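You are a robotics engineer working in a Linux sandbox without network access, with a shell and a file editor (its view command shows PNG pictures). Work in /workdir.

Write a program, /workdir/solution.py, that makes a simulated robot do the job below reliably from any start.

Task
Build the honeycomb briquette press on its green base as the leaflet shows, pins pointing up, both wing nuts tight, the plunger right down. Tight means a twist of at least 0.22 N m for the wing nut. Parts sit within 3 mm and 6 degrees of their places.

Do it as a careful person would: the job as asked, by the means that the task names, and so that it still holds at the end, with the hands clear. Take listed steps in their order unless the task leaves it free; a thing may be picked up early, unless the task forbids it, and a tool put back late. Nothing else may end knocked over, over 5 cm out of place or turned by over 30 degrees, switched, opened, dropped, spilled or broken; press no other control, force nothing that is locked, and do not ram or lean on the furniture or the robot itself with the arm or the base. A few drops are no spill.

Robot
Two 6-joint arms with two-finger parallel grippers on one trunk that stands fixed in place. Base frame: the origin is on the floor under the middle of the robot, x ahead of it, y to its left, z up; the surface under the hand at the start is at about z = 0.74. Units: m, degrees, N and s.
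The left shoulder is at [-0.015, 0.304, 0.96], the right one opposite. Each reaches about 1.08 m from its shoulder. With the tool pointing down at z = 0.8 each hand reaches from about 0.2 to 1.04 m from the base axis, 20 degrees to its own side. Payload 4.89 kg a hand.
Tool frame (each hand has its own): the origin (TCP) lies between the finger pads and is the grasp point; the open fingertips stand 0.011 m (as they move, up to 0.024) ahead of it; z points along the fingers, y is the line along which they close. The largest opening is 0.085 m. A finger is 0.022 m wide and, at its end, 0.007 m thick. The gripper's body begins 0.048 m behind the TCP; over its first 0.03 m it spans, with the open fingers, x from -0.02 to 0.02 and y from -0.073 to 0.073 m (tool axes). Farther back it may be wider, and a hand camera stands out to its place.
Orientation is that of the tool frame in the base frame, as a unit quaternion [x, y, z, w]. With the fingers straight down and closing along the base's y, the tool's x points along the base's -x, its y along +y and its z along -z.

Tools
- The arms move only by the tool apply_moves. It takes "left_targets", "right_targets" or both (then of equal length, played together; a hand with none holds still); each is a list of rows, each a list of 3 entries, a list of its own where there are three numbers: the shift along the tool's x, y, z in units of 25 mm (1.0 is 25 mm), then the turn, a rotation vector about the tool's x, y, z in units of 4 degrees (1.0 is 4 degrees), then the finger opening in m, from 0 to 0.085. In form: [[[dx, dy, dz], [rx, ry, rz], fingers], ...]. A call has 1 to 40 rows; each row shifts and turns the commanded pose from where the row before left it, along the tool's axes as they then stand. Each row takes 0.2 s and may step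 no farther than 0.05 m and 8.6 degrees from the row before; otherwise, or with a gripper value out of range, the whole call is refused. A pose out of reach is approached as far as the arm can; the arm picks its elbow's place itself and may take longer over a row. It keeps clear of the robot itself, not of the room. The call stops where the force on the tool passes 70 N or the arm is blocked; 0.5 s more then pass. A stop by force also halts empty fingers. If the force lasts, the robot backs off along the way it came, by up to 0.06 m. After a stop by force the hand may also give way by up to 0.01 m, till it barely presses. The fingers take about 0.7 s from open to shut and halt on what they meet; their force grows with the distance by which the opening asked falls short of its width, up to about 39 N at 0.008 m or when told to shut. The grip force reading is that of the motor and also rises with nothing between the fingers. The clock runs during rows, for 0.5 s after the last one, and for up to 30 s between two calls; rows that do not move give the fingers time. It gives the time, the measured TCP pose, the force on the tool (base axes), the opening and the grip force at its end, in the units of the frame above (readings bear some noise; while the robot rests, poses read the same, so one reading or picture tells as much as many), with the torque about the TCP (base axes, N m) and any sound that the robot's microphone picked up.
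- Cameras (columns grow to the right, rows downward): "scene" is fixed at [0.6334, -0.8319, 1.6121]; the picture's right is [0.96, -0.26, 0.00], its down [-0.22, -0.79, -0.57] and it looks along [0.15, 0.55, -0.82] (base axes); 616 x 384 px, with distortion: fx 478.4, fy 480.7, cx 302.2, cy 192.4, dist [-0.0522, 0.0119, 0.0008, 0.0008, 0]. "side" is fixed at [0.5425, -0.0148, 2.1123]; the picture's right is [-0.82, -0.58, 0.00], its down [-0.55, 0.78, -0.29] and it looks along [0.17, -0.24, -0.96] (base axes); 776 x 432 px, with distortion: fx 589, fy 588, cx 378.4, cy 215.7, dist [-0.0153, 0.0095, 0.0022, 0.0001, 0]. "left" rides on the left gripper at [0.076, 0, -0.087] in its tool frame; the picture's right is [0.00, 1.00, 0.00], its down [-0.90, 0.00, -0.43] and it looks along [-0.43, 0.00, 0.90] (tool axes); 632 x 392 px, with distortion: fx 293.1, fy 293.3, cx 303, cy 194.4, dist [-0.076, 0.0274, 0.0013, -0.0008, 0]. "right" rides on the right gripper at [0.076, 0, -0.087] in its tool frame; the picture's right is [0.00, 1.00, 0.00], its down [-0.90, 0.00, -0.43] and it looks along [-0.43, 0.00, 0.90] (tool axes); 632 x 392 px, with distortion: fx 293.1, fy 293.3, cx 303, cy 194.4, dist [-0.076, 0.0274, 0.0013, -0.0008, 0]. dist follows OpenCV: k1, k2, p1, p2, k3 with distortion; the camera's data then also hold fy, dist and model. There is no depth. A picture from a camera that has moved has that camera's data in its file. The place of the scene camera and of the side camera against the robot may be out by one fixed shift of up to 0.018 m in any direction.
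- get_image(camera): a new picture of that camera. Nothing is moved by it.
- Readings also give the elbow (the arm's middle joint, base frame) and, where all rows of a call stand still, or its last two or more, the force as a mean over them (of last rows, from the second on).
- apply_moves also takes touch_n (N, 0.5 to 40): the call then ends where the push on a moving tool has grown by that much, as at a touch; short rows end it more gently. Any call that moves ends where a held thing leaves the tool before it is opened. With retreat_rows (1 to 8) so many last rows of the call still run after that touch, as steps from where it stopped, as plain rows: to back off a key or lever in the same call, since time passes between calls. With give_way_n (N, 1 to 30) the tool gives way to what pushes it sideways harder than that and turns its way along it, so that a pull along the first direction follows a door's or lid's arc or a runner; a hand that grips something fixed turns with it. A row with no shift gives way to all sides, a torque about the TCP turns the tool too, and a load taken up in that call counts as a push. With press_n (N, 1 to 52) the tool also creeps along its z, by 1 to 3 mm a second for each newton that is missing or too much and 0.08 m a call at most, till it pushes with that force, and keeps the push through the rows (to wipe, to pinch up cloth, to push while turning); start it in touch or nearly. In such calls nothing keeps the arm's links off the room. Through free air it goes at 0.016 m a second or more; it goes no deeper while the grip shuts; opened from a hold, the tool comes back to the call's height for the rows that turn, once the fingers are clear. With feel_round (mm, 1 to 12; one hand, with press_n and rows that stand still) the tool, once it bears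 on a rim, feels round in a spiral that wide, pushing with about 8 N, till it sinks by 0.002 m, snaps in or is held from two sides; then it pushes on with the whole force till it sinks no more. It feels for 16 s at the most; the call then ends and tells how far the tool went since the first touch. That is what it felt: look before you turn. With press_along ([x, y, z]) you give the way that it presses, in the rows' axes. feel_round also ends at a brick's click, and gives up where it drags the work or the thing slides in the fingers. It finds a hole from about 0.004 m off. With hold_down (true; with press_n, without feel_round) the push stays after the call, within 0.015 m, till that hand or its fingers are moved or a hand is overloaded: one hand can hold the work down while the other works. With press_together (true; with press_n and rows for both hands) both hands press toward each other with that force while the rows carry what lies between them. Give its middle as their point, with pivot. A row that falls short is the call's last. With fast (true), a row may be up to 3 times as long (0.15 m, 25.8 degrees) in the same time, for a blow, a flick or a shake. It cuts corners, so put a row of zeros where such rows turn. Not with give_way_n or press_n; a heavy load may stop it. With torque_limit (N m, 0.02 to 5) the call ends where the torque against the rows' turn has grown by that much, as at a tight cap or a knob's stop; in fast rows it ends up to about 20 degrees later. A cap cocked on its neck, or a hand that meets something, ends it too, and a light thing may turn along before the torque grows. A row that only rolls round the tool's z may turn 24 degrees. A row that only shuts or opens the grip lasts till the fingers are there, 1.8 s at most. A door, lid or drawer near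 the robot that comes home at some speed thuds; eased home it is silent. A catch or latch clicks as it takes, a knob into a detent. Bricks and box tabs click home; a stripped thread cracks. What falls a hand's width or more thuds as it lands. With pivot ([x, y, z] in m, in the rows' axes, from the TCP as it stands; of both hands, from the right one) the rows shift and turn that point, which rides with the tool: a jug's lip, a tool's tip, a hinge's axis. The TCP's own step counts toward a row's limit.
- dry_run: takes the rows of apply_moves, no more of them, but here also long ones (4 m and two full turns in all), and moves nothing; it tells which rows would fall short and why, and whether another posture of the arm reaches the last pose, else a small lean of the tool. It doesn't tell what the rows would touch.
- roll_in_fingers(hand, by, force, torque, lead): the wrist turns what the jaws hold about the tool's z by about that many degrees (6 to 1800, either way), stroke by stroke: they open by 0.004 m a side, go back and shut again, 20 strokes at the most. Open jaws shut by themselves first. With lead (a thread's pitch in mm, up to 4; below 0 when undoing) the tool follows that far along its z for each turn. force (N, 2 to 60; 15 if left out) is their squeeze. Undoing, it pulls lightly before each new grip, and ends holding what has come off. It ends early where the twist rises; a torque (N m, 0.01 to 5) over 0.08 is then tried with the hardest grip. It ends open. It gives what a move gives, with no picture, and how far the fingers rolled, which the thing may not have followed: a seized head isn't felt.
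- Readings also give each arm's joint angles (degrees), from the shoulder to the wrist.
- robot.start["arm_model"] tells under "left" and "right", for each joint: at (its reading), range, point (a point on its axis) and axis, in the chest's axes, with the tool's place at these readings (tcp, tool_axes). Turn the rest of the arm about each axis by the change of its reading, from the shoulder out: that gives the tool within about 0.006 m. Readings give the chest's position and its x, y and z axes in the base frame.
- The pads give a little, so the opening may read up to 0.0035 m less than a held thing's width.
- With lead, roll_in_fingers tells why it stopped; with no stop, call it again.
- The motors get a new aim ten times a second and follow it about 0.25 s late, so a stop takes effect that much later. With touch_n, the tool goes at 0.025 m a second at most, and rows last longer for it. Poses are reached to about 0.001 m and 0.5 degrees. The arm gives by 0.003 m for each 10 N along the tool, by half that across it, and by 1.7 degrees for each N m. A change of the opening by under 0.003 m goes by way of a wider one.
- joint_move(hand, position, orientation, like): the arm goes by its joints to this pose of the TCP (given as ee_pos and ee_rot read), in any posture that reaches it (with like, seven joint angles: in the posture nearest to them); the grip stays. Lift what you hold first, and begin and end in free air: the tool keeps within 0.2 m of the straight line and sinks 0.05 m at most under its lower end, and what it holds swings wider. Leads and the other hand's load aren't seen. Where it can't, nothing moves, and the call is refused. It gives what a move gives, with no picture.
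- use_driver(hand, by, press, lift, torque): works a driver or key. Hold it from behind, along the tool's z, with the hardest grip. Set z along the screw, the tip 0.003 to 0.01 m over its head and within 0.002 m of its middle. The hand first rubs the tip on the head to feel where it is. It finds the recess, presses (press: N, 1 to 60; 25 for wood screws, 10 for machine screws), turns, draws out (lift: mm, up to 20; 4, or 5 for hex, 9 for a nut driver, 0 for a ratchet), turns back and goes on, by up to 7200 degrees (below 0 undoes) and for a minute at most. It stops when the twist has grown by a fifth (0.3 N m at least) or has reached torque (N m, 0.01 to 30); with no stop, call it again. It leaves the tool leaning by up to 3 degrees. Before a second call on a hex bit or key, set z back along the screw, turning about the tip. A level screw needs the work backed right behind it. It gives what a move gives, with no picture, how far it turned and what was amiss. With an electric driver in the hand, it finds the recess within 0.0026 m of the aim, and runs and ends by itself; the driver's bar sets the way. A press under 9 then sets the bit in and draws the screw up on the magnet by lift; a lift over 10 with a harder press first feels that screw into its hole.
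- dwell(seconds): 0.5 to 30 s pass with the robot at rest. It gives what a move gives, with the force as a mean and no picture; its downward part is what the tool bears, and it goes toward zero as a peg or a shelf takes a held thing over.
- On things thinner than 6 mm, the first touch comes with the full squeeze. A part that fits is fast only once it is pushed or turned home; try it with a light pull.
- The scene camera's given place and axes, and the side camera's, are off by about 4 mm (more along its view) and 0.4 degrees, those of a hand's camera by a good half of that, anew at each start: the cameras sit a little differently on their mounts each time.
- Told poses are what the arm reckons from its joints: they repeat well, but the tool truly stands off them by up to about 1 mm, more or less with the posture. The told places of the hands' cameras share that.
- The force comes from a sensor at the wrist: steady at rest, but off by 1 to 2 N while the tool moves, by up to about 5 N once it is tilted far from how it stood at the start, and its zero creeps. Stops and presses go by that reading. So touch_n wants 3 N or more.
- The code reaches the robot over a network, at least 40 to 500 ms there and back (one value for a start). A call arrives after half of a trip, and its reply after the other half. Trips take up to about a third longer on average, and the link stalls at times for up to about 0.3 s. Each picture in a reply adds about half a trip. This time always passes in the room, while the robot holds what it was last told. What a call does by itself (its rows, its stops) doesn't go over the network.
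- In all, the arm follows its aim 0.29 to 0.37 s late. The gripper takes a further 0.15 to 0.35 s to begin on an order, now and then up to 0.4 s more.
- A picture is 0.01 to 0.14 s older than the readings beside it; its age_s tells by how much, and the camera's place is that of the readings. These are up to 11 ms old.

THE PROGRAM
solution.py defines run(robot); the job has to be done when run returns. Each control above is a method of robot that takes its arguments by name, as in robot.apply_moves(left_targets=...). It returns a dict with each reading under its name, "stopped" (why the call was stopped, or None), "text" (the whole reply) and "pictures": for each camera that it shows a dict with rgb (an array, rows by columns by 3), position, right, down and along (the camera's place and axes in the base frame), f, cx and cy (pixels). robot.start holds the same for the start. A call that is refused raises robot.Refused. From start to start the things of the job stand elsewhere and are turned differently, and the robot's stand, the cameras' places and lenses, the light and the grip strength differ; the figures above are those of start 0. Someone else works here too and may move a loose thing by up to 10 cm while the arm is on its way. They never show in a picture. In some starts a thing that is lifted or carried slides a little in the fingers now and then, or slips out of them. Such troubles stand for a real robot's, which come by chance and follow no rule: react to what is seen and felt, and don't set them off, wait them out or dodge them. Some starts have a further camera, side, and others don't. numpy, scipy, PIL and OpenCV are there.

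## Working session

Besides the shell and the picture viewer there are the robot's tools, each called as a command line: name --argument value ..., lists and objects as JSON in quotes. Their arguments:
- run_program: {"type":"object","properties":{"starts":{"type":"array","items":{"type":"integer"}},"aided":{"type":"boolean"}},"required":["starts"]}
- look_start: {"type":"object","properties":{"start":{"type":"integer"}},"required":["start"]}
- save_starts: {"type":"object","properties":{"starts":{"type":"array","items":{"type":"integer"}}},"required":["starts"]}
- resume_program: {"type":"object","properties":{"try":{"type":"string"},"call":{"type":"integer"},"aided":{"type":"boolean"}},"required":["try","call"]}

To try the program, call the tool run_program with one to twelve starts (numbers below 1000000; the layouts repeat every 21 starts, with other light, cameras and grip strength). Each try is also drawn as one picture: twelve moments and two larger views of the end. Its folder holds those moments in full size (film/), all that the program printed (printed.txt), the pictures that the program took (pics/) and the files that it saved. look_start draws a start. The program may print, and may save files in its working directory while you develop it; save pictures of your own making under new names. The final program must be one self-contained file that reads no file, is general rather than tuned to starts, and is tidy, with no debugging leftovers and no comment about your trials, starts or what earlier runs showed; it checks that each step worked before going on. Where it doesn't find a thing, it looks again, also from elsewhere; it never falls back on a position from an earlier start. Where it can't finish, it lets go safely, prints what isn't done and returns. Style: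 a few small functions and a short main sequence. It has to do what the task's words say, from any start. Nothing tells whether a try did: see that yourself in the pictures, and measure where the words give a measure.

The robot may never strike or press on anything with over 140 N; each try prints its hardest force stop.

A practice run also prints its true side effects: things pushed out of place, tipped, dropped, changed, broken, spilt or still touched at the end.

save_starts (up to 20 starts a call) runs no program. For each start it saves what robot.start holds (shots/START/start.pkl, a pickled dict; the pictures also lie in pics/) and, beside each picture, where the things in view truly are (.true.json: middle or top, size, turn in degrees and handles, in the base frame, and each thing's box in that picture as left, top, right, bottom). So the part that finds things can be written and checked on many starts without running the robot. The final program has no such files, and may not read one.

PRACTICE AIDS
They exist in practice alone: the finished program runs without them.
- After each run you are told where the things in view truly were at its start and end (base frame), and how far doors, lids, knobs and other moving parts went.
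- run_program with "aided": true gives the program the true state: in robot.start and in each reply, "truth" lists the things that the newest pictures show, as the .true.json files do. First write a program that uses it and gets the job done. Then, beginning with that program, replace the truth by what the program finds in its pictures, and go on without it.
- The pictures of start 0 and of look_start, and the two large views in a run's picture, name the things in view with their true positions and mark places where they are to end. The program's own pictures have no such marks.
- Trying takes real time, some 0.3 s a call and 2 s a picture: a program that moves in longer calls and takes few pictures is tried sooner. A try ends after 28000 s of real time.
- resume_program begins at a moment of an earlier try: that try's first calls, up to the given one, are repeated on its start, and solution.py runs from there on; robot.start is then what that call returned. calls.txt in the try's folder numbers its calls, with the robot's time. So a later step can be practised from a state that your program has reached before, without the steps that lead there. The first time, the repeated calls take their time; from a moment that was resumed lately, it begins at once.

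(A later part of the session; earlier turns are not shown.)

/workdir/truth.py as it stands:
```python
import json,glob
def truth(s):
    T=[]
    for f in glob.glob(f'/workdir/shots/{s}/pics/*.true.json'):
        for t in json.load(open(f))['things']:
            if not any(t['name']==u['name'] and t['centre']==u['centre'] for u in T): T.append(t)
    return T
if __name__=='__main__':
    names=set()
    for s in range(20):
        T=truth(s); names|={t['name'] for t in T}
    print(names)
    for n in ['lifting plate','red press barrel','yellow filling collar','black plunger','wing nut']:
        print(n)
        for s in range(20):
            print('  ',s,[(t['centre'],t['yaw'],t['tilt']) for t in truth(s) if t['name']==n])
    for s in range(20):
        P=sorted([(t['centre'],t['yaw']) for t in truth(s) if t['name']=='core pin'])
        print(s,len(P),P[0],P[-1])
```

```bash
cd /workdir && cat src/d_hand.py src/e_bench.py
```

```text
# ---------------------------------------------------------------- the hand

DOWN = np.diag([-1.0, 1, -1, 1])    # fingers down, closing along y, the camera on the -x side
SHOULDER = np.array([0.06, -0.42, 0.96])
REACH = 0.812                       # from the shoulder to the first wrist joint
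SCATTER = np.array([0.0003] * 3 + [0.2] * 3)


def wrist(tool):
    """The way from the shoulder to the first wrist joint, and the hand's roll from the middle of its range."""
    centre = apply(tool, [0, 0, -0.242]) - SHOULDER
    side = polar(1, heading(centre) + np.degrees(np.arccos(0.134 / np.hypot(*centre[:2]))))
    link = unit(np.cross(tool[:3, 2], side))
    return centre - 0.134 * side - 0.1 * link, heading(-link @ tool[:3, :3])


def within_reach(tool):
    way = wrist(tool)[0]
    return pose(*unit(way) * min(REACH - np.linalg.norm(way), 0)) @ tool


def lean_of(tool):
    return tilt_of(tool @ DOWN)


def boxes(opening):
    """The hand from its fingertips to its wrist: least and greatest x, y and z of each section."""
    tip, half = fingertip(opening), opening / 2
    return np.array([[(left, -wide, back), (right, wide, front)] for left, right, wide, back, front in [
        (-0.011, 0.011, half + 0.007, tip - 0.007, tip),
        (-0.012, 0.012, half + 0.013, tip - 0.042, tip - 0.007),
        (-0.02, 0.02, half + 0.036, tip - 0.06, tip - 0.042),
        (-0.02, 0.02, half / 4 + 0.063, -0.085, tip - 0.06),
        (-0.045, 0.1, 0.045, -0.2, -0.085),
        (-0.07, 0.07, 0.07, -0.31, -0.19)]])


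def room(tool, opening, points):
    """The gap between the hand and the nearest of these points."""
    local = apply(inverse(tool), points)
    return min(np.maximum(low - local, local - high).max(1).min() for low, high in boxes(opening))


def lowest(tool, opening):
    return tool[2, 3] + (boxes(opening) * tool[2, :3]).min(1).sum(1).min()


def between(start, goal, step):
    """Poses on the straight way to goal; the wrist rolls the way round that its range allows."""
    turn = wrist(goal)[1] - wrist(start)[1]
    turn += wrap(heading(-goal[:3, 0]) - heading(-start[:3, 0]) - turn)
    lean = untwist(inverse(start) @ pose(yaw=-turn) @ goal)[3:]
    way = goal[:3, 3] - start[:3, 3]
    count = int(np.ceil(max(np.linalg.norm(way) / step, (abs(turn) + np.linalg.norm(lean)) / 8, 1)))
    path = []
    for share in np.arange(1, count + 1) / count:
        path.append(pose(yaw=share * turn) @ start @ twist(np.r_[0, 0, 0, share * lean]))
        path[-1][:3, 3] = start[:3, 3] + share * way
    return path


class Hand:
    """The right arm with its fingers and camera."""

    def __init__(self, robot):
        self.robot, self.mount, self.opening = robot, np.eye(4), 0.085
        self.held = 0.0                 # the width of what is in the fingers
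        self.clear = 0.9                # the height that clears everything on the table
        self.note(robot.start)
        self.aim = self.tool

    def note(self, reply):
        """Takes in a reply's readings; tells whether the call ran to its end."""
        self.tool = pose(*reply["right_ee_pos"])
        self.tool[:3, :3] = Rotation.from_quat(reply["right_ee_rot"]).as_matrix()
        self.width = reply["right_gripper_width"]
        self.force, self.torque = np.array(reply["right_force"]), np.array(reply["right_ft_torque"])
        return not reply.get("stopped")

    def follow(self, path, loaded=False, **options):
        """Goes through the poses, a row each. In free air, the aim takes up any miss beyond the arm's scatter."""
        steps = [untwist(inverse(a) @ b) for a, b in zip([self.aim] + path, path)]
        rows = [[list(step[:3] / 0.025), list(step[3:] / 4), self.opening] for step in steps]
        done = all(self.note(self.robot.apply_moves(right_targets=rows[k:k + 40], **options))
                   for k in range(0, len(rows), 40))
        miss = untwist(inverse(path[-1]) @ self.tool) * (not loaded)
        self.aim = path[-1] @ twist(miss - np.clip(miss, -SCATTER, SCATTER)) if done else self.tool
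        if self.width < self.held * 0.4:
            self.held = 0.0
            raise Trouble("it slipped out of the fingers")
        return done

    def move(self, *goals, step=0.03, **options):
        path = [self.aim]
        for goal in goals:
            path += between(path[-1], goal, step)
        return self.follow([within_reach(place) for place in path[1:] + path[-1:]], **options)

    def rise(self, height, **options):
        return self.move(raised(self.aim, height), **options)

    def go(self, *goals):
        if not self.move(*goals) or apart(goals[-1], self.tool) > 0.005:
            raise Trouble("the hand did not get to its goal")

    def travel(self, goal):
        """Takes the empty hand up, across and down to goal."""
        height = max(self.clear + 0.025, goal[2, 3]) if apart(goal, self.tool) > 0.02 else goal[2, 3]
        self.go(*[raised(place, max(height - place[2, 3], 0)) for place in (self.tool, goal)], goal)

    def settle(self, goal):
        """Ends right on goal. The last steps are downward ones, as tiny corrections alone are not followed."""
        for height in (0.008, 0.004, 0):
            self.go(raised(goal, height))

    def fingers(self, opening):
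        self.opening, self.held = opening, 0.0
        self.follow([self.aim] * 2, loaded=True)

    def look(self):
        reply = self.robot.get_image(camera="right")
        return View(reply["pictures"]["right"], self.mount).without(finger_bodies(self.tool, self.width))


# ---------------------------------------------------------------- the table

@dataclass(eq=False)
class Thing:
    """A part, where it was last known to be, and its pose in the tool's frame while it is held."""
    part: Part
    place: np.ndarray
    lost: bool = True
    grip: np.ndarray = None


def survey(hand, place, turn=0):
    """Eight pictures from above place, all the way round."""
    hand.opening = 0.085
    views = []
    for yaw, ahead, height in ([(y, 0.04, 0.25) for y in (-45, -135)] + [(y, 0, 0.16) for y in (-135, -45, 45, 135)]
                               + [(y, 0.04, 0.25) for y in (135, 45)]):
        height = max(place[2, 3] + height, hand.clear + 0.025)
        hand.travel(within_reach(pose(*place[:2, 3], height, yaw + turn) @ pose(ahead) @ DOWN))
        views.append(hand.look())
    return views


def find_base(hand):
    """The base's pose and the survey that shows it."""
    views = [View(picture) for picture in hand.robot.start["pictures"].values()]
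    level = pose(0.6, -0.2, 0.74 + BASE_HEIGHT)
    cells, scores = colour_map(views, BASE, level, 0.7)
    place = pose(*cells.reshape(-1, 2)[scores.argmax()], level[2, 3])
    for turn in (0, 20):
        views = survey(hand, place, turn)
        for _, base in find(views, BASE, place, 0.1 + turn / 100, 1):
            place = base = true_mount(views, pose(*base[:3, 3], wrap(yaw_of(base), 180)))
            if agreement(views, BASE, base)[0] > 0.6:
                base = fit(views, BASE, raised(base, feel_height(hand, base)), mount_play=MOUNT_PLAY)
                hand.mount = views[0].mount
                log('base', untwist(base), untwist(hand.mount), agreement(views, BASE, base))
                return base, views
    raise Trouble("the base was not found")


def feel_height(hand, base):
    """How much higher the base's top is felt than it was thought to be."""
    spot = base @ pose(0.055, 0, fingertip(0)) @ DOWN
    hand.opening = 0
    hand.go(raised(spot, 0.06), raised(spot, 0.008))
    if hand.move(raised(spot, -0.01), step=0.001, touch_n=4):
        raise Trouble("the base was not felt")
    return hand.tool[2, 3] - spot[2, 3]


def leaving_out(views, things):
    bodies = [apply(thing.place, np.vstack([thing.part.surface * [1.05, 1.05, share] for share in (0, 1)]))
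              for thing in things if not thing.lost]
    return [view.without(bodies) for view in views]


class Bench:
    """The base and the parts around it."""

    def __init__(self, hand):
        self.hand = hand
        self.base, views = find_base(hand)
        self.table = raised(self.base, -BASE_HEIGHT)
        self.things = [Thing(part, self.table) for part in [PLATE, BARREL, COLLAR, PLUNGER, NUT, NUT] + [PIN] * 7]
        self.plate, self.barrel, self.collar, self.plunger = self.things[:4]
        self.nuts, self.pins = self.things[4:6], self.things[6:]
        self.fixtures = [apply(self.base, BASE.solid)]
        for thing in self.things[:6]:
            level = raised(self.table, thing.part.rests[0])
            for score, place in find(self.only(thing.part, views), thing.part, level, 0.36, 8)[:1]:
                log('spot', thing.part.name, score, untwist(place))
                thing.place, thing.lost = place, score < 0.47
        if not self.plate.lost:
            self.fixtures.append(apply(raised(self.plate.place, -0.006), PLATE.solid))
        score, rack = find_rack(self.only(PIN, views), self.table, 0.33)
        log('rack', score, untwist(rack))
        if score > 0.25:
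            self.fixtures.append(apply(rack, RACK.solid))
            for pin, slot in zip(self.pins, SLOTS):
                pin.place, pin.lost = fit(views, PIN, rack @ pose(slot, 0, PIN.rests[0])), False
        self.before = views, [copy(thing) for thing in self.things]

    def only(self, part, views):
        """The views without the known things that could be taken for this part."""
        return leaving_out(views, [other for other in self.things
                                   if other.part.colour == part.colour or part is PIN and other.part is not PLATE])

    def relief(self):
        """The height of the table and the low things on it, as a function of points."""
        points, corner = self.points(None), self.table[:3, 3] - [0.6, 0.6, 0]
        points = (points[points[:, 2] < corner[2] + 0.035] - corner) / 0.003
        heights = np.zeros((400, 400), np.float32)
        np.maximum.at(heights, tuple(np.clip(points[:, 1::-1].round().astype(int), 0, 399).T), points[:, 2] * 0.003)
        heights = grey_erosion(grey_closing(heights, 5), 3)
        return lambda points: corner[2] + sample(heights, (points - corner)[..., :2] / 0.003, cv2.INTER_NEAREST)

    def spot(self, thing, views, seats, reach):
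        """The thing's likeliest pose in a survey, with its score: in a seat, standing within reach of where
        it was, or fallen. Whatever else looked like it in the survey before counts against a pose."""
        def score(places):
            away = np.linalg.norm(apply_each(places, part.middle[None])[:, 0] - self.table[:3, 3], axis=1)
            return (likeness(views, part, places) - np.clip(likeness(before, part, places), 0, 1)
                    - 10 * np.maximum(away - (0.36 if part.colour else 0.28), 0))
        part, (before, things) = thing.part, self.before
        before = leaving_out(self.only(part, before), [other for other in things if other.part is part])
        views = self.only(part, views)
        places = [hunt(score, part, thing.place[:3, 3], self.relief())] + [fit(views, part, seat) for seat in seats[:2]]
        for rest in part.rests:
            level = pose(*thing.place[:2, 3], self.table[2, 3] + rest)
            places += [place for _, place in find(views, part, level, reach)]
        scores = score(np.array(places)) + 0.1 * (np.arange(len(places)) > 0)
        log('spot', part.name, np.sort(scores[1:])[::-1][:4].round(2), scores[0].round(2), untwist(places[0]), 'tilt %.0f' % tilt_of(places[0]), '->', untwist(places[scores.argmax()]))
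        return scores.max(), places[scores.argmax()]

    def locate(self, thing, seats=()):
        """Looks for a thing whose place is not known: from over the base, and in doubt from nearer to it."""
        guess = self.base
        for turn, reach, least in ((0, 0.13, 0.6), (20, 0.13, 0.42), (-20, 0.3, 0.42), (0, 0.3, 0.36)):
            if not thing.lost:
                break
            way = (guess - self.base)[:3, 3] * [1, 1, 0]
            views = survey(self.hand, pose(*unit(way) * min(np.linalg.norm(way), 0.11)) @ self.base, turn)
            score, place = self.spot(thing, views, seats, reach)
            guess = place if score > 0.3 else thing.place
            if score > least:
                thing.place, thing.lost = place, False
        if thing.lost:
            raise Trouble(f"the {thing.part.name} was not found")
        self.hand.clear = max(self.points(None)[:, 2].max() + 0.015, 0.9)

    def review(self):
        """Surveys the table anew, and looks for whatever is no longer where it was."""
        views = survey(self.hand, self.base)
        log('review', np.round([agreement(views, thing.part, thing.place)[0] for thing in self.things], 2))
        for thing in self.things:
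            thing.lost = thing.lost or agreement(views, thing.part, thing.place)[0] < 0.15
        for thing in self.things:
            self.locate(thing, [thing.place])
        self.before = views, [copy(thing) for thing in self.things]

    def points(self, but):
        """Points all over the fixtures and the other things."""
        return np.vstack(self.fixtures + [apply(thing.place, thing.part.solid) for thing in self.things
                                          if thing is not but and not thing.lost])

    def margin(self, tool, opening, points):
        """The least of the hand's margins at this pose: room, reach and roll. Below zero it does not go there."""
        way, roll = wrist(tool)
        margins = [0.015, (REACH - np.linalg.norm(way)) / 3, (168 - abs(roll)) / 1500, (52 - lean_of(tool)) / 300]
        if lowest(tool, opening) < self.table[2, 3]:
            margins.append(lowest(tool, opening) - self.table[2, 3])
        if lean_of(tool) > 35:
            open_side = pose(*unit(SHOULDER - self.base[:3, 3]) * 0.15) @ self.base
            margins += [(0.25 - apart(tool @ pose(z=-0.242), open_side)) / 3, (SHOULDER + way)[2] - 0.905]
        return min(margins + [room(tool, opening, points)]) if min(margins) > -0.01 else min(margins) - 0.1

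    def ease(self, tool, opening, points):
        """The margin, with a liking for the camera toward the press."""
        margin = self.margin(tool, opening, points)
        return margin - (margin < 0) - 0.02 * apart(tool @ pose(0.08), self.base) - 5e-6 * abs(wrist(tool)[1])

    def easiest(self, thing, places, grasp, opening):
        points = self.points(thing)
        best = max(places, key=lambda place: self.ease(place @ grasp, opening, points) - 0.02 * apart(place, thing.place))
        log('easiest', thing.part.name, untwist(best), 'margin %.4f roll %.0f' % (self.margin(best @ grasp, opening, points), wrist(best @ grasp)[1]))
        return best

    def route(self, thing, goal):
        """The hand's way with the held thing to goal: round the press, and no higher than it has to be."""
        start, points, centre = self.hand.aim, self.points(thing), self.base[:3, 3]
        path = [start] + between(start, goal, 0.025)
        radii = [apart(tool @ thing.grip, self.base) for tool in path]
        for k, radius in enumerate(radii):
            outward = unit(((path[k] @ thing.grip)[:3, 3] - centre) * [1, 1, 0])
            path[k] = pose(*outward * max(min(radii[0], radii[-1]) - radius, 0)) @ path[k]
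        swept = [apply(tool @ thing.grip, thing.part.solid) for tool in path]
        feet = [body[:, 2].min() for body in swept]
        under = cKDTree(np.vstack(swept)[:, :2]).query(points[:, :2], distance_upper_bound=0.01)[0] < 1
        height = max(points[under, 2].max(initial=self.table[2, 3] + 0.025) + 0.015, feet[0] + 0.02, feet[-1])
        for height in height + np.arange(0, 0.15, 0.01):
            level = [raised(tool, height - foot) for tool, foot in zip(path, feet)]
            if min(room(tool, self.hand.width, points) for tool in level) > 0.006:
                break
        log('route', thing.part.name, 'foot %.3f' % height, len(path))
        return level + [goal]
```

```bash
cd /workdir && cat src/f_grip.py src/g_job.py
```

```text
# ---------------------------------------------------------------- gripping and placing

@dataclass
class Way:
    """How a part is held and set down."""
    tips: np.ndarray            # where the fingertips go on the part
    width: float                # of the part between them
    opening: float              # on the way to it
    release: float              # on letting go
    entry: float = 0.006        # height over its seat from which it may meet something
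    slack: float = 0.005        # a touch this near to its seat means that it is in
    turns: tuple = (0, 180)     # about the part's axis, for other grasps of the same kind
    play: tuple = (0.002, 0.001, 0.001, 1, 3, 1)

    @cached_property
    def grasp(self):
        return self.tips @ pose(z=fingertip(self.width)) @ DOWN

    def around(self, place):
        return [place @ pose(yaw=turn) for turn in self.turns]


def slanted(height, yaw, lean, bite):
    """Fingertips that lean from a part's axis and pass it by bite, with the camera on either side."""
    tips = pose(z=height, yaw=yaw) @ twist([0.011 * abs(np.cos(np.radians(lean))) - bite, 0, 0, 0, lean, 0])
    return [tips, tips @ pose(yaw=180)]


ROUND = range(0, 360, 15)
NUT_PLAY = (0.002, 0.0003, 0.0003, 0, 1, 0)
BY_EAR = Way(pose(0.066, 0, 0.001), 0.032, 0.046, 0.042, entry=0.026)
BY_SHANK = Way(pose(z=0.061), 0.012, 0.026, 0.016, entry=0.02, slack=0.013, turns=ROUND,
               play=(0.0005, 0.001, 0.0005, 1, 0.2, 0))
BY_WALL = Way(pose(0, 0.0462, 0.05), 0.004, 0.02, 0.008, entry=0.066)
BY_WINGS = Way(pose(z=0.0165), 0.0045, 0.014, 0.009, entry=0.016, slack=0.0115, play=NUT_PLAY)
BY_RIM = Way(twist([0, 0.0515, 0.018, -28, 0, 0]), 0.005, 0.02, 0.012, entry=0.012, turns=ROUND)
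BY_HANDLE = Way(pose(z=0.117, yaw=90), 0.022, 0.04, 0.036, entry=0.09)
SPARE_WAYS = {
    PIN.name: [Way(tips, 0.012, 0.026, 0.026, 0.014, 0.012, ROUND) for height in np.linspace(0.013, 0.073, 5)
               for lean in (45, 90, 135) for tips in slanted(height, 0, lean, 0.005)],
    NUT.name: [BY_WINGS, Way(pose(0.021, 0, 0.016), 0.004, 0.009, 0.012, play=NUT_PLAY),
               Way(pose(0, -0.007, 0.0155, -90), 0.037, 0.045, 0.045)]
    + [Way(tips, 0.0365, 0.05, 0.05, 0.01, 0.008) for yaw in (70, 90, 110) for tips in slanted(0.0105, yaw, 45, 0.0075)]}
END_FOR_END = twist([0, 0, 0.086, 0, 180, 0])


def best_grasp(bench, thing, place, ways):
    """Of all these grasps on the thing at place, the easiest: its margin, its way and the place turned for it."""
    points = bench.points(thing)
    way, place = max(((way, turned) for way in ways for turned in way.around(place)),
                     key=lambda pair: bench.ease(pair[1] @ pair[0].grasp, pair[0].opening, points))
    return bench.margin(place @ way.grasp, way.opening, points), way, place


def take(bench, thing, way):
    """Looks at the thing from close by, goes to it by touch and grips it."""
    hand, part = bench.hand, thing.part
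    place = best_grasp(bench, thing, thing.place, [way])[2]
    log('take', part.name, untwist(place), 'margin %.4f' % bench.margin(place @ way.grasp, way.opening, bench.points(thing)), 'lean %.0f' % lean_of(place @ way.grasp), 'way', untwist(way.tips))
    thing.lost = True
    hand.opening = way.opening
    hand.travel(raised(place @ way.grasp @ pose(z=-0.03), 0.012))
    hand.settle(place @ way.grasp @ pose(z=-0.03))
    views = [hand.look()]
    thing.place = fit(views, part, search(views, part, place, 0.003, 3)) if tilt_of(place) < 40 else place
    log('relook', part.name, agreement(views, part, thing.place), mm(inverse(place) @ thing.place))
    if agreement(views, part, thing.place)[0] < 0.2 and tilt_of(place) < 40:
        raise Trouble("it is no longer there")
    goal = thing.place @ way.grasp
    if not hand.move(goal, step=0.004, touch_n=8) and np.linalg.norm((goal - hand.tool)[:3, 3]) > 0.004:
        raise Trouble("the fingers met something")
    hand.fingers(0)
    if abs(hand.width - way.width) > 0.0025:
        raise Trouble("the fingers did not close on it properly")
    hand.held, thing.grip = hand.width, inverse(hand.tool) @ thing.place


def measure_grip(hand, thing, way):
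    """Sees how the thing sits in the fingers now: it may have slid, and a fallen pin may point either way."""
    views, part = [hand.look()], replace(thing.part, sunk=0)
    held = hand.tool @ thing.grip
    guesses = [raised(held, -slide) for slide in (0, 0.004, 0.008, 0.012)]
    doubts = [0, 0.12, 0.12, 0.12]
    if part.name == PIN.name and way is not BY_SHANK:
        guesses = [held @ pose(z=slide) @ end for slide in np.arange(-0.009, 0.01, 0.003) for end in (np.eye(4), END_FOR_END)]
        doubts = 0
    places = [fit(views, part, guess, way.play, hand.tool) for guess in guesses]
    scores = np.array([agreement(views, part, place)[0] for place in places]) - doubts
    log('in hand', part.name, np.round(scores, 2), mm(inverse(hand.tool) @ places[np.argmax(scores)] @ inverse(thing.grip)), 'w', hand.width, 'grip', untwist(thing.grip).round(5).tolist())
    thing.grip = inverse(hand.tool) @ places[scores.argmax()]


def lower(hand, thing, way, seat):
    """Lowers the held thing by touch, feeling round where it bears on a rim; tells whether it went in."""
    goal = seat @ inverse(thing.grip)
    free = all(hand.move(raised(goal, way.entry + gap), step=0.002, touch_n=6) for gap in (0.012, 0.008, 0.004))
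    for _ in range(3):
        left = hand.aim[2, 3] - goal[2, 3] + 0.008
        if free:
            hand.move(raised(hand.aim, -left), step=max(left / 35, 0.001), touch_n=6)
        log('lowered', mm(inverse(seat) @ hand.tool @ thing.grip), hand.force, hand.torque)
        if (hand.tool @ thing.grip)[2, 3] - seat[2, 3] < way.slack:
            return True
        hand.follow([hand.aim] * 3, press_n=8, feel_round=3, press_along=list(-hand.tool[2, :3]))
        log('felt', mm(inverse(seat) @ hand.tool @ thing.grip), hand.force)
        free = hand.move(raised(pose(*(hand.tool @ thing.grip - seat)[:3, 3]) @ goal, 0.003))
    return False


def set_down(bench, thing, way, seats):
    """Carries the held thing to the easiest of the seats and lowers it there."""
    hand = bench.hand
    seat = bench.easiest(thing, seats, inverse(thing.grip), way.release)
    hand.rise(0.015, step=0.005)
    for _ in range(3):
        hand.go(*bench.route(thing, raised(seat, way.entry + 0.016) @ inverse(thing.grip)))
        measure_grip(hand, thing, way)
        if lean_of(seat @ inverse(thing.grip)) > 60:
            return set_down(bench, thing, way, lying_seats(bench, thing))
        if lower(hand, thing, way, seat):
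            thing.place, thing.grip = seat, None
            return
    raise Trouble("it does not go in")


def let_go(hand, way):
    hand.fingers(way.release)
    hand.move(hand.aim @ pose(z=-0.05), step=0.01)


def check(hand, thing):
    """Sees whether the thing stands where it was put, by its upper part."""
    views, part = [hand.look()], replace(thing.part, sunk=max(thing.part.surface[:, 2].max() - 0.05, -1e-3))
    place = fit(views, part, thing.place, ANY_WAY)
    log('placed', part.name, agreement(views, part, place), mm(inverse(thing.place) @ place))
    shift = np.linalg.norm(apply(place, part.middle) - apply(thing.place, part.middle))
    thing.lost = agreement(views, part, place)[0] < 0.2 or shift > 0.004


def back_off(bench, thing, way):
    """Puts back what is still held, or at least sets it on something, and takes the hand away."""
    hand = bench.hand
    with suppress(Trouble):
        if thing.grip is not None and hand.held:
            set_down(bench, thing, way, [thing.place])
    with suppress(Trouble):
        if thing.grip is not None and hand.held:
            hand.rise(-0.15, step=0.004, touch_n=6)
    if thing.grip is not None:
        thing.place, thing.grip = hand.tool @ thing.grip, None
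        log('LOST', thing.part.name, untwist(thing.place))
        hand.clear = max(hand.clear, apply(thing.place, thing.part.surface)[:, 2].max())
    let_go(hand, way)


def bring(bench, thing, way, seats, finish=None):
    """One attempt to bring the thing to one of the seats, or into the open if there are none."""
    try:
        take(bench, thing, way)
        if not finish or apart(thing.place, seats[0]) > 0.004:
            set_down(bench, thing, way, seats or open_seats(bench, thing))
        thing.grip = None
        if finish:
            finish(bench, thing, seats[0])
    except Trouble as trouble:
        log('TROUBLE', thing.part.name, trouble)
        print(f"{thing.part.name}: {trouble}")
        back_off(bench, thing, way)
        return False
    let_go(bench.hand, way)
    check(bench.hand, thing)
    return not thing.lost


def free_seats(bench, thing, stance):
    """Places on the table where the thing has room, in this stance."""
    body = apply(stance, thing.part.surface)
    stance = pose(*-body[:, :2].mean(0), -body[:, 2].min()) @ stance
    spots = [bench.table @ pose(*polar(radius, bearing)) for radius in (0.125, 0.155) for bearing in ROUND]
    gaps = cKDTree(bench.points(thing)[:, :2]).query([spot[:2, 3] for spot in spots])[0]
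    needed = min(gaps.max(), np.ptp(body[:, :2], axis=0).max() / 2 + 0.025)
    return [spot @ pose(yaw=yaw) @ stance for spot, gap in zip(spots, gaps) if gap >= needed for yaw in ROUND[::2]]


def standing_ways(thing):
    return [way for way in SPARE_WAYS[thing.part.name] if lean_of(way.grasp) < 50]


def lying_seats(bench, thing):
    """Places to lay the held thing down from which it can then be stood up."""
    stance = min((twist([0, 0, 0, 0, lean, 0]) for lean in (90, -90)), key=lambda at: lean_of(at @ inverse(thing.grip)))
    points = bench.points(thing)
    seats = free_seats(bench, thing, stance)
    ways = [replace(way, turns=(0, 180)) for way in standing_ways(thing)]
    return [seat for seat in seats if best_grasp(bench, thing, seat, ways)[0] > 0] or seats


def open_seats(bench, thing):
    """Places to stand the held thing up, if it is held so that it can be."""
    return free_seats(bench, thing, np.eye(4)) if lean_of(inverse(thing.grip)) < 55 else lying_seats(bench, thing)


def shove(bench, thing):
    """Pushes a thing that no grasp fits toward the open with shut fingers."""
    hand, points, body = bench.hand, bench.points(thing), apply(thing.place, thing.part.surface)
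    foot = body[:, 2].min()
    gaps = cKDTree(points[points[:, 2] > foot + 0.004, :2])
    options = []
    for bearing in heading(thing.place[:3, 2]) + np.array(ROUND):
        frame = pose(*body[:, :2].mean(0), foot + 0.002 + fingertip(0), bearing)
        rear = apply(inverse(frame), body)[:, 0].min()
        ahead = [gaps.query((body + step * frame[:3, 0])[:, :2])[0] for step in (0.015, 0.03, 0.05)]
        for side, yaw in product((-0.007, 0, 0.007), (-90, 90)):
            path = [frame @ pose(rear + step, side, 0, yaw) @ DOWN for step in (-0.02, 0, 0.02, 0.042)]
            margin = min([bench.margin(tool, 0, points) for tool in path] + [np.min(ahead)])
            options.append((10 * min(margin, 0.001) + ahead[-1].clip(0, 0.02).mean() - abs(side) / 10, margin, path))
    _, margin, path = max(options, key=lambda option: option[0])
    log('shove', thing.part.name, margin, untwist(path[0]), untwist(path[-1]))
    thing.lost, hand.opening = True, 0
    hand.travel(raised(path[0], 0.03))
    if hand.move(path[0], step=0.004, touch_n=6):
        hand.move(path[-1], step=0.004, touch_n=6)
    hand.go(raised(hand.aim, 0.05))


def fetch_out(bench, thing):
    """Brings a thing that lies or is hemmed in out into the open, by a grasp that stands it up if there is one."""
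    for ways in (standing_ways(thing), SPARE_WAYS[thing.part.name]):
        margin, way, _ = best_grasp(bench, thing, thing.place, ways)
        if margin > -0.002:
            return bring(bench, thing, way, [])
    return shove(bench, thing)


def seated(thing, seats):
    offs = [inverse(seat) @ thing.place for seat in seats]
    return any(np.linalg.norm(off[:3, 3]) < 0.003 and tilt_of(off) < 6
               and (not thing.part.period or abs(wrap(yaw_of(off), thing.part.period)) < 6) for off in offs)


def install(bench, thing, way, seats, finish=None):
    """Brings the thing to one of the seats, starting over where that goes wrong."""
    for _ in range(10):
        bench.locate(thing, seats)
        there = apart(thing.place, seats[0]) < 0.004
        if seated(thing, seats) and not finish:
            return
        awkward = tilt_of(thing.place) > 40 or not there and best_grasp(bench, thing, thing.place, [way])[0] < -0.003
        if awkward and thing.part.name in SPARE_WAYS:
            fetch_out(bench, thing)
        elif tilt_of(thing.place) > 40:
            raise Trouble(f"the {thing.part.name} has fallen over")
        elif bring(bench, thing, way, seats, finish):
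            return
    raise Trouble(f"the {thing.part.name} could not be set in place")

# ---------------------------------------------------------------- the wing nuts

PITCH = 0.00125
TIGHT = 0.45                    # N m, as read while turning
NUT_SEAT = 0.011                # on the barrel's ear, over the base


def half_turn(hand, axis):
    """Turns the nut on, to half a turn past axis; tells whether it came tight on the way."""
    idle, start = hand.torque[2], wrap(yaw_of(inverse(axis) @ hand.aim) - 75) + 75
    helix = [axis @ pose(z=PITCH * angle / 360, yaw=angle) for angle in np.linspace(start, 180, 14)[1:]]
    if hand.follow(helix, loaded=True, torque_limit=0.25) and hand.torque[2] - idle < 0.2:
        return False
    for _ in range(12):
        hand.follow([hand.aim @ pose(yaw=turn) for turn in (1.5, 3)], loaded=True)
        if hand.torque[2] - idle > TIGHT:
            return True
    raise Trouble("the nut neither runs freely nor comes tight")


def regrip(hand, axis):
    """Opens, rises over the wings, turns back and grips the nut again."""
    hand.opening, hand.held = BY_WINGS.release, 0.0
    up = raised(axis, 0.013)
    back = [up @ pose(yaw=angle) for angle in [180, *range(180, -1, -20), 0]]
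    hand.follow([hand.aim] * 4 + back + [raised(axis, 0.006), axis])
    hand.fingers(0)
    if abs(hand.width - BY_WINGS.width) > 0.002 or hand.tool[2, 3] - axis[2, 3] > 0.003:
        raise Trouble("the fingers missed the wings")


def screw_down(bench, nut, seat):
    """Screws the held nut down its stud till it is tight. The fingertips stay above the stud."""
    hand, home = bench.hand, seat @ BY_WINGS.grasp
    axis = pose(*(hand.aim - home)[:3, 3]) @ home
    for _ in range(24):
        start = hand.tool
        if half_turn(hand, axis):
            log('tight', _, 'dz %.1f' % (1e3 * (hand.tool - home)[2, 3]))
            nut.place = pose(*seat[:3, 3], heading(-hand.tool[:3, 0]))
            if (hand.tool - home)[2, 3] > 0.003:
                raise Trouble("the nut binds before it is down")
            return
        if inverse(axis)[0] @ start[:, 0] > 0.9:
            axis[:2, 3] = (start[:2, 3] + hand.tool[:2, 3]) / 2
        axis[2, 3] = max(axis[2, 3] - PITCH / 2, home[2, 3] + 0.0008)
        regrip(hand, axis)
    raise Trouble("the nut does not come tight")


def stud_seat(bench, side):
    """A nut's seat, turned so that the wrist has half a turn ahead of it."""
    spot = apply(bench.base, [side * STUD, 0, NUT_SEAT])
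    return pose(*spot, heading(spot - SHOULDER) + 40)


# ---------------------------------------------------------------- the job

def room_for(way, place, points):
    """The gap that the best of these grasps leaves to the points."""
    return max(room(turned @ way.grasp, way.opening, points) for turned in way.around(place))


def clear_nuts(bench):
    """Moves a nut outward if the base, or later the barrel, would keep the hand from it."""
    press = apply(bench.base, np.vstack([BASE.solid, BARREL.solid + [0, 0, 0.006]]))
    for nut in bench.nuts:
        for _ in range(4):
            bench.locate(nut)
            if apart(nut.place, bench.base) > 0.115 and room_for(BY_WINGS, nut.place, press) > 0.006:
                break
            fetch_out(bench, nut)


def clear_plunger(bench, spot):
    """Moves the plunger to spot if the hand would meet it at the nuts."""
    bench.locate(bench.plunger)
    points = apply(bench.plunger.place, PLUNGER.solid)
    places = [stud_seat(bench, side) @ pose(yaw=yaw) for side in (-1, 1) for yaw in ROUND]
    gap = min([room(place @ BY_WINGS.grasp, BY_WINGS.opening, points) for place in places]
              + [room_for(BY_WINGS, nut.place, points) for nut in bench.nuts])
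    log('plunger gap', gap)
    if gap < 0.008:
        bearing = heading(spot[:3, 3] - bench.base[:3, 3])
        install(bench, bench.plunger, BY_HANDLE, BY_HANDLE.around(pose(*spot[:3, 3], bearing)))


def pin_seats(bench):
    """For each hole, from the far side toward the rack, the seats at which the camera has a free view."""
    rack = pose(*np.mean([pin.place[:3, 3] for pin in bench.pins], axis=0))
    holes = sorted((bench.base @ pose(*hole[:2], -0.014) for hole in HOLES), key=lambda hole: -apart(hole, rack))
    return [sorted((hole @ pose(yaw=yaw) for yaw in ROUND[::4]), key=lambda seat: apart(seat @ pose(-0.08), rack))[:2]
            for hole in holes]


def fit_plate(bench):
    clear_nuts(bench)
    install(bench, bench.plate, BY_EAR, BY_EAR.around(bench.base))


def fit_pins(bench):
    bench.review()
    plan = list(zip(sorted(bench.pins, key=lambda pin: apart(pin.place, bench.base)), pin_seats(bench)))
    for _ in range(3):
        for pin, seats in plan:
            install(bench, pin, BY_SHANK, seats)
        bench.review()
        if all(seated(pin, seats) for pin, seats in plan):
            return
    raise Trouble("the pins do not stay in their holes")


def fit_barrel(bench):
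    vacated = bench.barrel.place
    install(bench, bench.barrel, BY_WALL, BY_WALL.around(raised(bench.base, 0.006)))
    clear_plunger(bench, vacated)


def fit_nuts(bench):
    for nut, side in zip(sorted(bench.nuts, key=lambda nut: apart(nut.place, stud_seat(bench, 1))), (1, -1)):
        install(bench, nut, BY_WINGS, [stud_seat(bench, side)], screw_down)


def fit_collar(bench):
    install(bench, bench.collar, BY_RIM, BY_RIM.around(raised(bench.base, 0.066)))


def fit_plunger(bench):
    install(bench, bench.plunger, BY_HANDLE, BY_HANDLE.around(raised(bench.base, 0.006)))


def run(robot):
    steps = {"lifting plate": fit_plate, "pins": fit_pins, "barrel": fit_barrel,
             "wing nuts": fit_nuts, "collar": fit_collar, "plunger": fit_plunger}
    hand = Hand(robot)
    try:
        bench = Bench(hand)
        for name in list(steps):
            steps[name](bench)
            del steps[name]
    except Trouble as trouble:
        log('GIVE UP', trouble)
        print(f"Stopped: {trouble}. Not fitted: {', '.join(steps)}.")
    hand.rise(0.1)
```

```bash
cd /workdir && ls runs/ && for d in runs/0*; do if [ -f $d/log.txt ]; then echo "$d takes $(grep -c '^take' $d/log.txt) slips $(grep -c 'slipped' $d/log.txt) $(grep 'TROUBLE' $d/log.txt | cut -c9-50 | tr '\n' ';' | cut -c1-220)"; fi; done; cat dev_tail.py x5.py x5a.py off.py show.py
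```

```text
002_start0
003_start0
004_start0
005_start0
005_start1
005_start10
005_start11
005_start2
005_start3
005_start4
005_start5
005_start6
005_start7
005_start8
005_start9
006_start0
007_start0
008_start0
009_start0
010_start0
011_start0
012_start0
013_start0
014_start0
014_start1
014_start13
014_start17
014_start5
014_start7
015_start13
015_start2
015_start3
015_start4
015_start8
015_start9
016_start1
016_start13
016_start5
017_start13
017_start2
017_start3
runs/006_start0 takes 0 slips 0 
runs/007_start0 takes 0 slips 0 
runs/008_start0 takes 0 slips 0 
runs/009_start0 takes 0 slips 0 
runs/010_start0 takes 0 slips 0 
runs/011_start0 takes 0 slips 0 
runs/012_start0 takes 0 slips 0 
runs/013_start0 takes 0 slips 0 
runs/014_start0 takes 0 slips 0 wing nut the hand did not get to its goal;
runs/014_start1 takes 0 slips 0 pin it did not come up;pin the hand did not get to its goal;pin the hand did not get to its goal;pin the hand did not get to its goal;pin the hand did not get to its goal;
runs/014_start13 takes 0 slips 0 
runs/014_start17 takes 0 slips 0 pin the hand did not get to its goal;collar it is no longer there;
runs/014_start5 takes 0 slips 0 pin it did not come up;pin the hand did not get to its goal;pin the hand did not get to its goal;pin the hand did not get to its goal;
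runs/014_start7 takes 0 slips 0 
runs/015_start13 takes 11 slips 1 lifting plate it slipped out of the finger;
runs/015_start2 takes 10 slips 0 
runs/015_start3 takes 11 slips 1 lifting plate it slipped out of the finger;
runs/015_start4 takes 10 slips 0 
runs/015_start8 takes 10 slips 1 pin it slipped out of the fingers;
runs/015_start9 takes 10 slips 1 pin it slipped out of the fingers;
runs/016_start1 takes 8 slips 2 pin it slipped out of the fingers;pin it slipped out of the fingers;
runs/016_start13 takes 15 slips 0 pin the fingers met something;pin the fingers met something;pin the fingers met something;pin the fingers met something;pin the fingers met something;pin the fingers met something;pin the fingers met something;pin the fi
runs/016_start5 takes 18 slips 3 pin it slipped out of the fingers;barrel it slipped out of the fingers;plunger it slipped out of the fingers;
runs/017_start13 takes 11 slips 0 pin dropped on purpose;pin the fingers met something;pin the fingers met something;pin the fingers met something;pin the fingers met something;pin the fingers met something;pin the fingers met something;pin the fingers m
runs/017_start2 takes 11 slips 0 pin dropped on purpose;pin it is no longer there;pin it is no longer there;pin the hand did not get to its goal;pin the fingers did not close on it proper;pin the fingers did not close on it proper;pin the fingers did no
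runs/017_start3 takes 11 slips 3 pin dropped on purpose;pin it slipped out of the fingers;pin it slipped out of the fingers;pin it slipped out of the fingers;


# ---- development wrapper
import pickle, traceback, os
np.set_printoptions(precision=4, suppress=True, linewidth=200)
_LOG = []
def log(*a):
    _LOG.append(' '.join(str(x) for x in a))
def mm(T):
    d = untwist(T); return '[%.1f %.1f %.1f | %.1f %.1f %.1f]' % (*(d[:3] * 1e3), *d[3:])
class _Spy:
    def __init__(s, r): s.r = r; s.start = r.start; s.n = 0; s.last = r.start
    def __getattr__(s, name):
        f = getattr(s.r, name)
        def g(**k):
            s.n += 1
            out = f(**k)
            if name == 'get_image':
                pic = out['pictures'][k['camera']]; L = s.last
                pickle.dump(dict(pic=pic, p=L['right_ee_pos'], q=L['right_ee_rot'], w=L['right_gripper_width'], mount=_H[0].mount if _H else None), open('p%03d.pkl' % s.n, 'wb'))
                log('  #%d picture' % s.n)
            elif name == 'dry_run': log('  #%d dry' % s.n, out['text'][:200])
            else:
                s.last = out
                o = {a: b for a, b in k.items() if a != 'right_targets'}
                extra = [l for l in out['text'].split('\n') if not l.startswith(('left', 'right', 'chest', 'time'))]
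                log('  #%d' % s.n, name[:5], len(k.get('right_targets', [])), o or '', 't%.1f' % out['time'], out['right_ee_pos'], 'F', out['right_force'], 'T', out['right_ft_torque'], 'w', out['right_gripper_width'], out['right_gripper_force'], 'q6', out['right_joint angles'][-1], ' '.join(extra).replace('the force on the tool changed by as much as was asked; the commanded pose now lies on the row\'s line, as far along as the tool got', 'TOUCH')[:400])
            return out
        return g
_H = []
_init = Hand.__init__
def _init2(self, robot): _init(self, robot); _H.append(self)
Hand.__init__ = _init2
_run = run
def run(robot):
    try: _run(_Spy(robot))
    except Exception:
        log(traceback.format_exc()); print(traceback.format_exc()[-600:])
    finally: open('log.txt', 'w').write('\n'.join(_LOG) + '\n')


# ---- experiment: let go mid-carry
_set_down, _N, _R = set_down, {}, []
def set_down(bench, thing, way, seats):
    hand = bench.hand
    if not _R: _R.append(np.random.default_rng(int(abs(hand.robot.start['left_ee_pos'][1]) * 1e6 + bench.base[0, 3] * 1e7)))
    key = thing.part.name
    if getattr(thing, 'seen', False) or seats[0][2, 3] < bench.table[2, 3] + 0.004: return _set_down(bench, thing, way, seats)
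    thing.seen = True; _N[key] = _N.get(key, -1) + 1
    if _N[key] not in DROPS.get(key, ()): return _set_down(bench, thing, way, seats)
    share = _R[0].uniform(0.3, 1.0)
    seat = bench.easiest(thing, seats, inverse(thing.grip), way.release)
    hand.rise(0.015, step=0.005)
    path = [hand.aim]
    for g in bench.route(thing, raised(seat, way.entry + 0.016) @ inverse(thing.grip)): path += between(path[-1], g, 0.03)
    k = int(share * (len(path) - 1))
    path = path + path[-1:] * 4
    steps = [untwist(inverse(a) @ b) for a, b in zip(path, path[1:])]
    rows = [[list(s[:3] / 0.025), list(s[3:] / 4), 0 if i < k - 1 else way.width + 0.012] for i, s in enumerate(steps)][:k + 4]
    hand.note(hand.robot.apply_moves(right_targets=rows[:40])); hand.aim = hand.tool; hand.held = 0
    log('DROPPED', key, share, untwist(hand.tool @ thing.grip))
    raise Trouble('dropped on purpose')
DROPS = {'pin': (0, 2, 4, 6)}
def fit_barrel(bench): raise Trouble('end of experiment')
def clear_nuts(bench): pass
import pickle,time,glob
for f in sorted(glob.glob('/workdir/src/[a-c]_*.py')): exec(compile(open(f).read(),f,'exec'))
from truth import truth
np.set_printoptions(precision=4,suppress=True,linewidth=170)
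def load(f,mount=np.eye(4),opening=0.085):
    d=pickle.load(open(f,'rb')); v=View(d['pic'],mount); v.rgb=d['pic']['rgb']
    T=np.eye(4); T[:3,:3]=Rotation.from_quat(d['q']).as_matrix(); T[:3,3]=d['p']; v.tool=T
    return v.without(finger_bodies(T,d.get('w',opening)))
def draw(v,items,z=3,crop=True,pad=15):
    im=cv2.resize(v.rgb[:,:,::-1],None,fx=z,fy=z,interpolation=cv2.INTER_CUBIC); im=(255*(im/255.)**0.7).astype(np.uint8)
    im[...,0]=np.where(cv2.resize(v.free,None,fx=z,fy=z)<0.5,np.minimum(im[...,0].astype(int)+60,255),im[...,0])
    U=np.vstack([v.outline(p,T)[1] for p,T in items]+[np.zeros((0,2))]); U=(U+0.5)*z-0.5
    for u in U: cv2.circle(im,(int(round(u[0])),int(round(u[1]))),1+z//6,(255,0,255),-1)
    if not crop or not len(U): return im
    lo=np.maximum(U.min(0)-pad*z,0).astype(int); hi=(U.max(0)+pad*z).astype(int); return im[lo[1]:hi[1],lo[0]:hi[0]]
def tile(ims,out,cols=3,w=620,h=None):
    h=h or w; M=np.zeros(((len(ims)+cols-1)//cols*h,cols*w,3),np.uint8)
    for k,im in enumerate(ims):
        s=min(w/im.shape[1],h/im.shape[0]); im=cv2.resize(im,None,fx=s,fy=s,interpolation=cv2.INTER_AREA)[:h,:w]
        r,c=divmod(k,cols); M[r*h:r*h+im.shape[0],c*w:c*w+im.shape[1]]=im
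    cv2.imwrite(out,M)
import sys,pickle,cv2,numpy as np
from off import tile
d=sys.argv[1]; ims=[]
for n in sys.argv[2:]:
    im=pickle.load(open(f'/workdir/runs/{d}/p%03d.pkl'%int(n),'rb'))['pic']['rgb'][:,:,::-1]
    im=(255*(im/255.)**0.75).astype(np.uint8).copy(); cv2.putText(im,n,(4,16),0,0.6,(0,255,255),1); ims.append(im)
tile(ims,'/workdir/v/a.png',min(3,len(ims)),632,392)
```

```bash
cd /workdir && cat r6.py r7.py r9.py r10.py p1.py p2.py; ls; ls shots | head -30
```

```text
from off import *
from r1 import first
import re,sys
for f in sorted(glob.glob('/workdir/src/[d-g]_*.py')): exec(compile(open(f).read(),f,'exec'))
log=lambda *a: print(*a)
def nums(l): return np.array(re.findall(r'-?\d+\.\d*(?:e-?\d+)?',l),float)
def start_bench(d):
    global find_base
    base=twist(nums(open(f'runs/{d}/log.txt').read().split('\nbase ')[1].split(']')[0]))
    V=first(d); find_base=lambda h:(base,V)
    return Bench(None),V
if __name__=='__main__':
    b,V=start_bench('017_start13')
    for t in b.pins: t.lost=True
    W=b.only(PIN,V); pl=pose(0.6985,-0.274,0.7403,25.3)
    cells,sc=edge_map(W,PIN,raised(b.table,0.006),0.33)
    for k in range(-4,5):
        p=(pl@pose(0.032*k,0,0.006)); d=np.linalg.norm(cells-p[:2,3],axis=2)
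        print(k,p[:2,3],sc.flat[d.argmin()].round(2),sc[d<0.003].max().round(2),agreement(W,PIN,p,square_grid(0.002,0.001).reshape(-1,2)).max().round(2))
# offline spot on runs with one lost pin
from r6 import *
import r6
def surv(d,last):
    fs=[f for f in sorted(glob.glob(f'runs/{d}/p*.pkl')) if int(f[-7:-4])<=last][-8:]
    return [load(f,pickle.load(open(f,'rb'))['mount']) for f in fs]
def case(d,rev,cur,lostxy,near,placed=()):
    r6.log=lambda *a: None
    b,V=start_bench(d); b.plate.place=b.base.copy()
    b.before=surv(d,rev),[copy(t) for t in b.things]
    for a,c in placed: min(b.pins,key=lambda p:apart(p.place,pose(*a))).place=pose(*c,b.base[2,3]-0.014)
    th=min(b.pins,key=lambda p:apart(p.place,pose(*lostxy))); th.lost=True; th.place=pose(*near,0.783)
    r6.log=lambda *a: print(*a)
    for c in cur:
        t=time.time(); b.spot(th,surv(d,c),[],0.13); print('%.0fs'%(time.time()-t))
if __name__=='__main__':
    k=sys.argv[1]
    if k=='a':
        case('017_start2',67,(94,110),(0.69,-0.34),(0.839,-0.382))
        case('017_start3',54,(81,),(0.681,-0.257),(0.788,-0.339))
    else:
        case('017_start13',67,(126,),(0.756,-0.247),(0.839,-0.381))
        case('016_start1',int(sys.argv[2]),(int(sys.argv[3]),),(0.701,-0.246),(0.7645,-0.302),[((0.751,-0.206),(0.8755,-0.3467)),((0.726,-0.226),(0.8558,-0.3665)),((0.776,-0.186),(0.8683,-0.3196))])
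from off import *
import re,sys
END_FOR_END = twist([0, 0, 0.086, 0, 180, 0])
def nums(l): return np.array(re.findall(r'-?\d+\.\d*(?:e-?\d+)?',l),float)
def cases(d):
    L=open(f'runs/{d}/log.txt').read().split('\n'); out=[]
    for k,l in enumerate(L):
        if l.startswith('take pin'): pl=twist(nums(l.split(']')[0]))
        m=re.match(r'  #(\d+) picture',l)
        if m: n=int(m.group(1))
        if l.startswith(('relook pin','in hand pin')):
            f=f'runs/{d}/p%03d.pkl'%n; v=load(f,pickle.load(open(f,'rb'))['mount'])
            p=pl if l.startswith('relook') else v.tool@twist(np.array(eval(l.split('grip')[1])))
            if tilt_of(pl)>40: out.append((n,v,p))
    return out
def strip(v,pl):
    eye=unit(v.camera[:3,3]-apply(pl,PIN.middle)); side=unit(np.cross(pl[:3,2],eye))
    s=np.arange(-0.016,0.102,0.0004); t=np.arange(-0.012,0.0121,0.0004)
    P=pl[:3,3]+s[:,None,None]*pl[:3,2]+t[None,:,None]*side
    im=sample(v.rgb.astype(np.float32),v.project(P))*(0.5+0.5*sample(v.free,v.project(P))[...,None])
    return (255*(im[::-1,:,::-1]/255)**0.7).astype(np.uint8)
if __name__=='__main__':
    ims=[]
    for d in ('016_start13','017_start3','017_start13'):
        for n,v,pl in cases(d)[:(22 if d=='017_start3' else 5)]:
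            im=cv2.resize(strip(v,pl),None,fx=1.6,fy=1.6,interpolation=cv2.INTER_CUBIC); cv2.putText(im,str(n),(2,240),0,0.5,(0,255,255),1); ims.append(im)
    tile(ims,'v/a.png',16,100,476)
from r9 import *
from r7 import surv
TL=float(sys.argv[1]) if len(sys.argv)>1 else 0.012
C0,C1=map(float,sys.argv[2:4]) if len(sys.argv)>3 else (0.2,0.6)
BODY=np.vstack([arc([0,0,z],r,16)[:,:3] for z,r in ((0,0.006),(0.086-TL,0.006),(0.086,0.0024))])
def match(views,place):
    side=unit(np.cross(place[:3,2],[0,0,1]))
    cells=place[:3,3]+np.arange(-0.018,0.1041,0.0005)[:,None,None]*place[:3,2]+np.arange(-0.018,0.0181,0.0005)[:,None]*side
    total=0;n=0
    for v in views:
        px=v.project(cells); free=sample(v.free,px); grey=-sample(v.tint,px).sum(2)
        if free.mean()<0.5: continue
        lo,hi=np.percentile(grey[free>0.5],[40,88]); grey=np.clip((grey-lo)/(hi-lo),C0,C1)*free
        shape=np.zeros_like(v.free); cv2.fillConvexPoly(shape,cv2.convexHull((v.project(apply(place,BODY))*16).round().astype(np.int32)),1,shift=4)
        total=total+cv2.matchTemplate(grey,sample(cv2.GaussianBlur(shape,(0,0),1),px)[16:-16,16:-16],cv2.TM_CCOEFF_NORMED); n+=1
    if not n: return -1,place
    i,j=np.unravel_index(total.argmax(),total.shape)
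    return total.max()/n,pose(*((i-16)*place[:3,2]+(j-16)*side)*0.0005)@place
def both(views,pl):
    m=pose(*apply(pl,[0,0,0.043]))
    return [max((match(views,m@pose(yaw=t)@inverse(m)@pl@e) for t in range(-6,7,2)),key=lambda r:r[0]) for e in (np.eye(4),END_FOR_END)]
B={('017_start3',n) for n in (86,91,144,156,161)}|{('017_start13',n) for n in (131,155,227)}
if __name__=='__main__':
    for d in ('016_start13','017_start3','017_start13'):
        out=[]
        for n,v,pl in cases(d)[:(22 if d=='017_start3' else 5)]:
            a,b=both([v],pl)[::-1 if (d,n) in B else 1]; out.append('%d:%.2f%+.3f'%(n,a[0],a[0]-b[0]))
        print(d,' '.join(out))
    for d in ('016_start13','017_start3','017_start13'):
        out=[]; L=open(f'runs/{d}/log.txt').read().split('\n'); C=cases(d)
        for k,l in enumerate(L):
            m=re.match(r'  #(\d+) picture',l)
            if m: n=int(m.group(1))
            if l.startswith('spot pin') and L[k+1].startswith('take pin'):
                nn,v,pl=[c for c in C if c[0]>n][0]
                if nn>(300 if d!='017_start13' else 230): continue
                a,b=both(surv(d,n),pl)[::-1 if (d,nn) in B else 1]; out.append('%d:%.2f%+.3f'%(n,a[0],a[0]-b[0]))
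        print('survey',d,' '.join(out))
# plan-only: grasps on the lying pins of the drop experiment
import pickle,glob,sys,time
for f in sorted(glob.glob('/workdir/src/*.py')): exec(compile(open(f).read(),f,'exec'))
np.set_printoptions(precision=3,suppress=True,linewidth=170)
from truth import truth
log=lambda *a: None
PARTS={p.name:p for p in (PLATE,PIN,BARREL,NUT,COLLAR,PLUNGER)}
def bench_of(S):
    st=pickle.load(open(f'runs/015_start{S}/state1.pkl','rb')); b=Bench.__new__(Bench); b.base=st['base']; b.table=raised(b.base,-0.022)
    P=np.array([t['centre'] for t in truth(S) if t['name']=='core pin']); P=P[P[:,0].argsort()]
    b.rack=pose(*(P[0]+P[-1])[:2]/2,b.table[2,3],heading(P[-1]-P[0]))
    b.fixtures=st['fixtures'][:2]+[apply(b.rack,RACK.solid)]
    b.things=[Thing(PARTS[n],p,d is not None) for n,p,l,d in st['things']]
    return b
if __name__=='__main__':
  for f in sorted(glob.glob('v/hunt_*')):
    S=int(f.split('_')[1]); b=bench_of(S); pl=pickle.load(open(f,'rb'))
    pl=pl if isinstance(pl,np.ndarray) else pl[0]
    out=[]
    for end in (np.eye(4),END_FOR_END):
        th=Thing(PIN,pl@end,False); t=time.time()
        for ways in (standing_ways(th),SPARE_WAYS['pin']):
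            m,w,p=best_grasp(b,th,th.place,ways); out.append('%5.1f lean %2.0f'%(m*1e3,lean_of(p@w.grasp)))
    print(f,apply(inverse(b.base)@pl,PIN.middle),'tilt %.0f'%tilt_of(pl),out,'%.1fs'%(time.time()-t))
from p1 import *
class H:
    def travel(s,g): pass
    def move(s,*a,**k): return True
    def go(s,*a): pass
    aim=np.eye(4)
import p1
for f in sorted(glob.glob('v/hunt_*')):
    S=int(f.split('_')[1]); b=bench_of(S); pl=pickle.load(open(f,'rb')); b.hand=H()
    pl=pl if isinstance(pl,np.ndarray) else pl[0]
    th=Thing(PIN,pl,False); t=time.time(); out=[]
    for ways in (standing_ways(th),SPARE_WAYS['pin']):
        m,w,p=best_grasp(b,th,th.place,ways); out.append('%5.1f lean %2.0f'%(m*1e3,lean_of(p@w.grasp)))
    p1.log=lambda *a: out.append(('%.1f'%(a[2]*1e3),apply(inverse(b.base),a[3][:3]),apply(inverse(b.base),a[4][:3])))
    shove(b,th)
    print(f,apply(inverse(b.base)@pl,PIN.middle),'hd %.0f'%heading((inverse(b.base)@pl)[:3,2]),out,'%.1fs'%(time.time()-t))
__pycache__
base0.npy
cal0.npy
dev_tail.py
h1.py
h2.py
h3.py
h4.py
h5.py
h6.py
h7.py
hunt_2.pkl
hunt_8.pkl
lay.pkl
lay.py
lg.sh
lib0.py
m1.py
m2.py
m3.py
m4.py
m5.py
mk.sh
mont.py
o1.txt
o2.txt
off.py
p1.py
p2.py
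pics
pins_true.pkl
r1.py
r10.py
r11.py
r2.py
r3.py
r4.py
r5.py
r6.py
r7.py
r8.py
r9.py
runs
shots
show.py
solution.py
src
src_v1
src_v2
src_v3
src_v4
start0
sv.py
t1.py
t10.py
t11.py
t12.py
t2.py
t3.py
t4.py
t5.py
t6.py
t7.py
t8.py
t9.py
truth.py
v
vis0.py
x1.py
x2.py
x3.py
x4.py
x5.py
x5a.py
zoom.py
0
1
10
11
12
13
14
15
16
17
18
19
2
3
4
5
6
7
8
9
```

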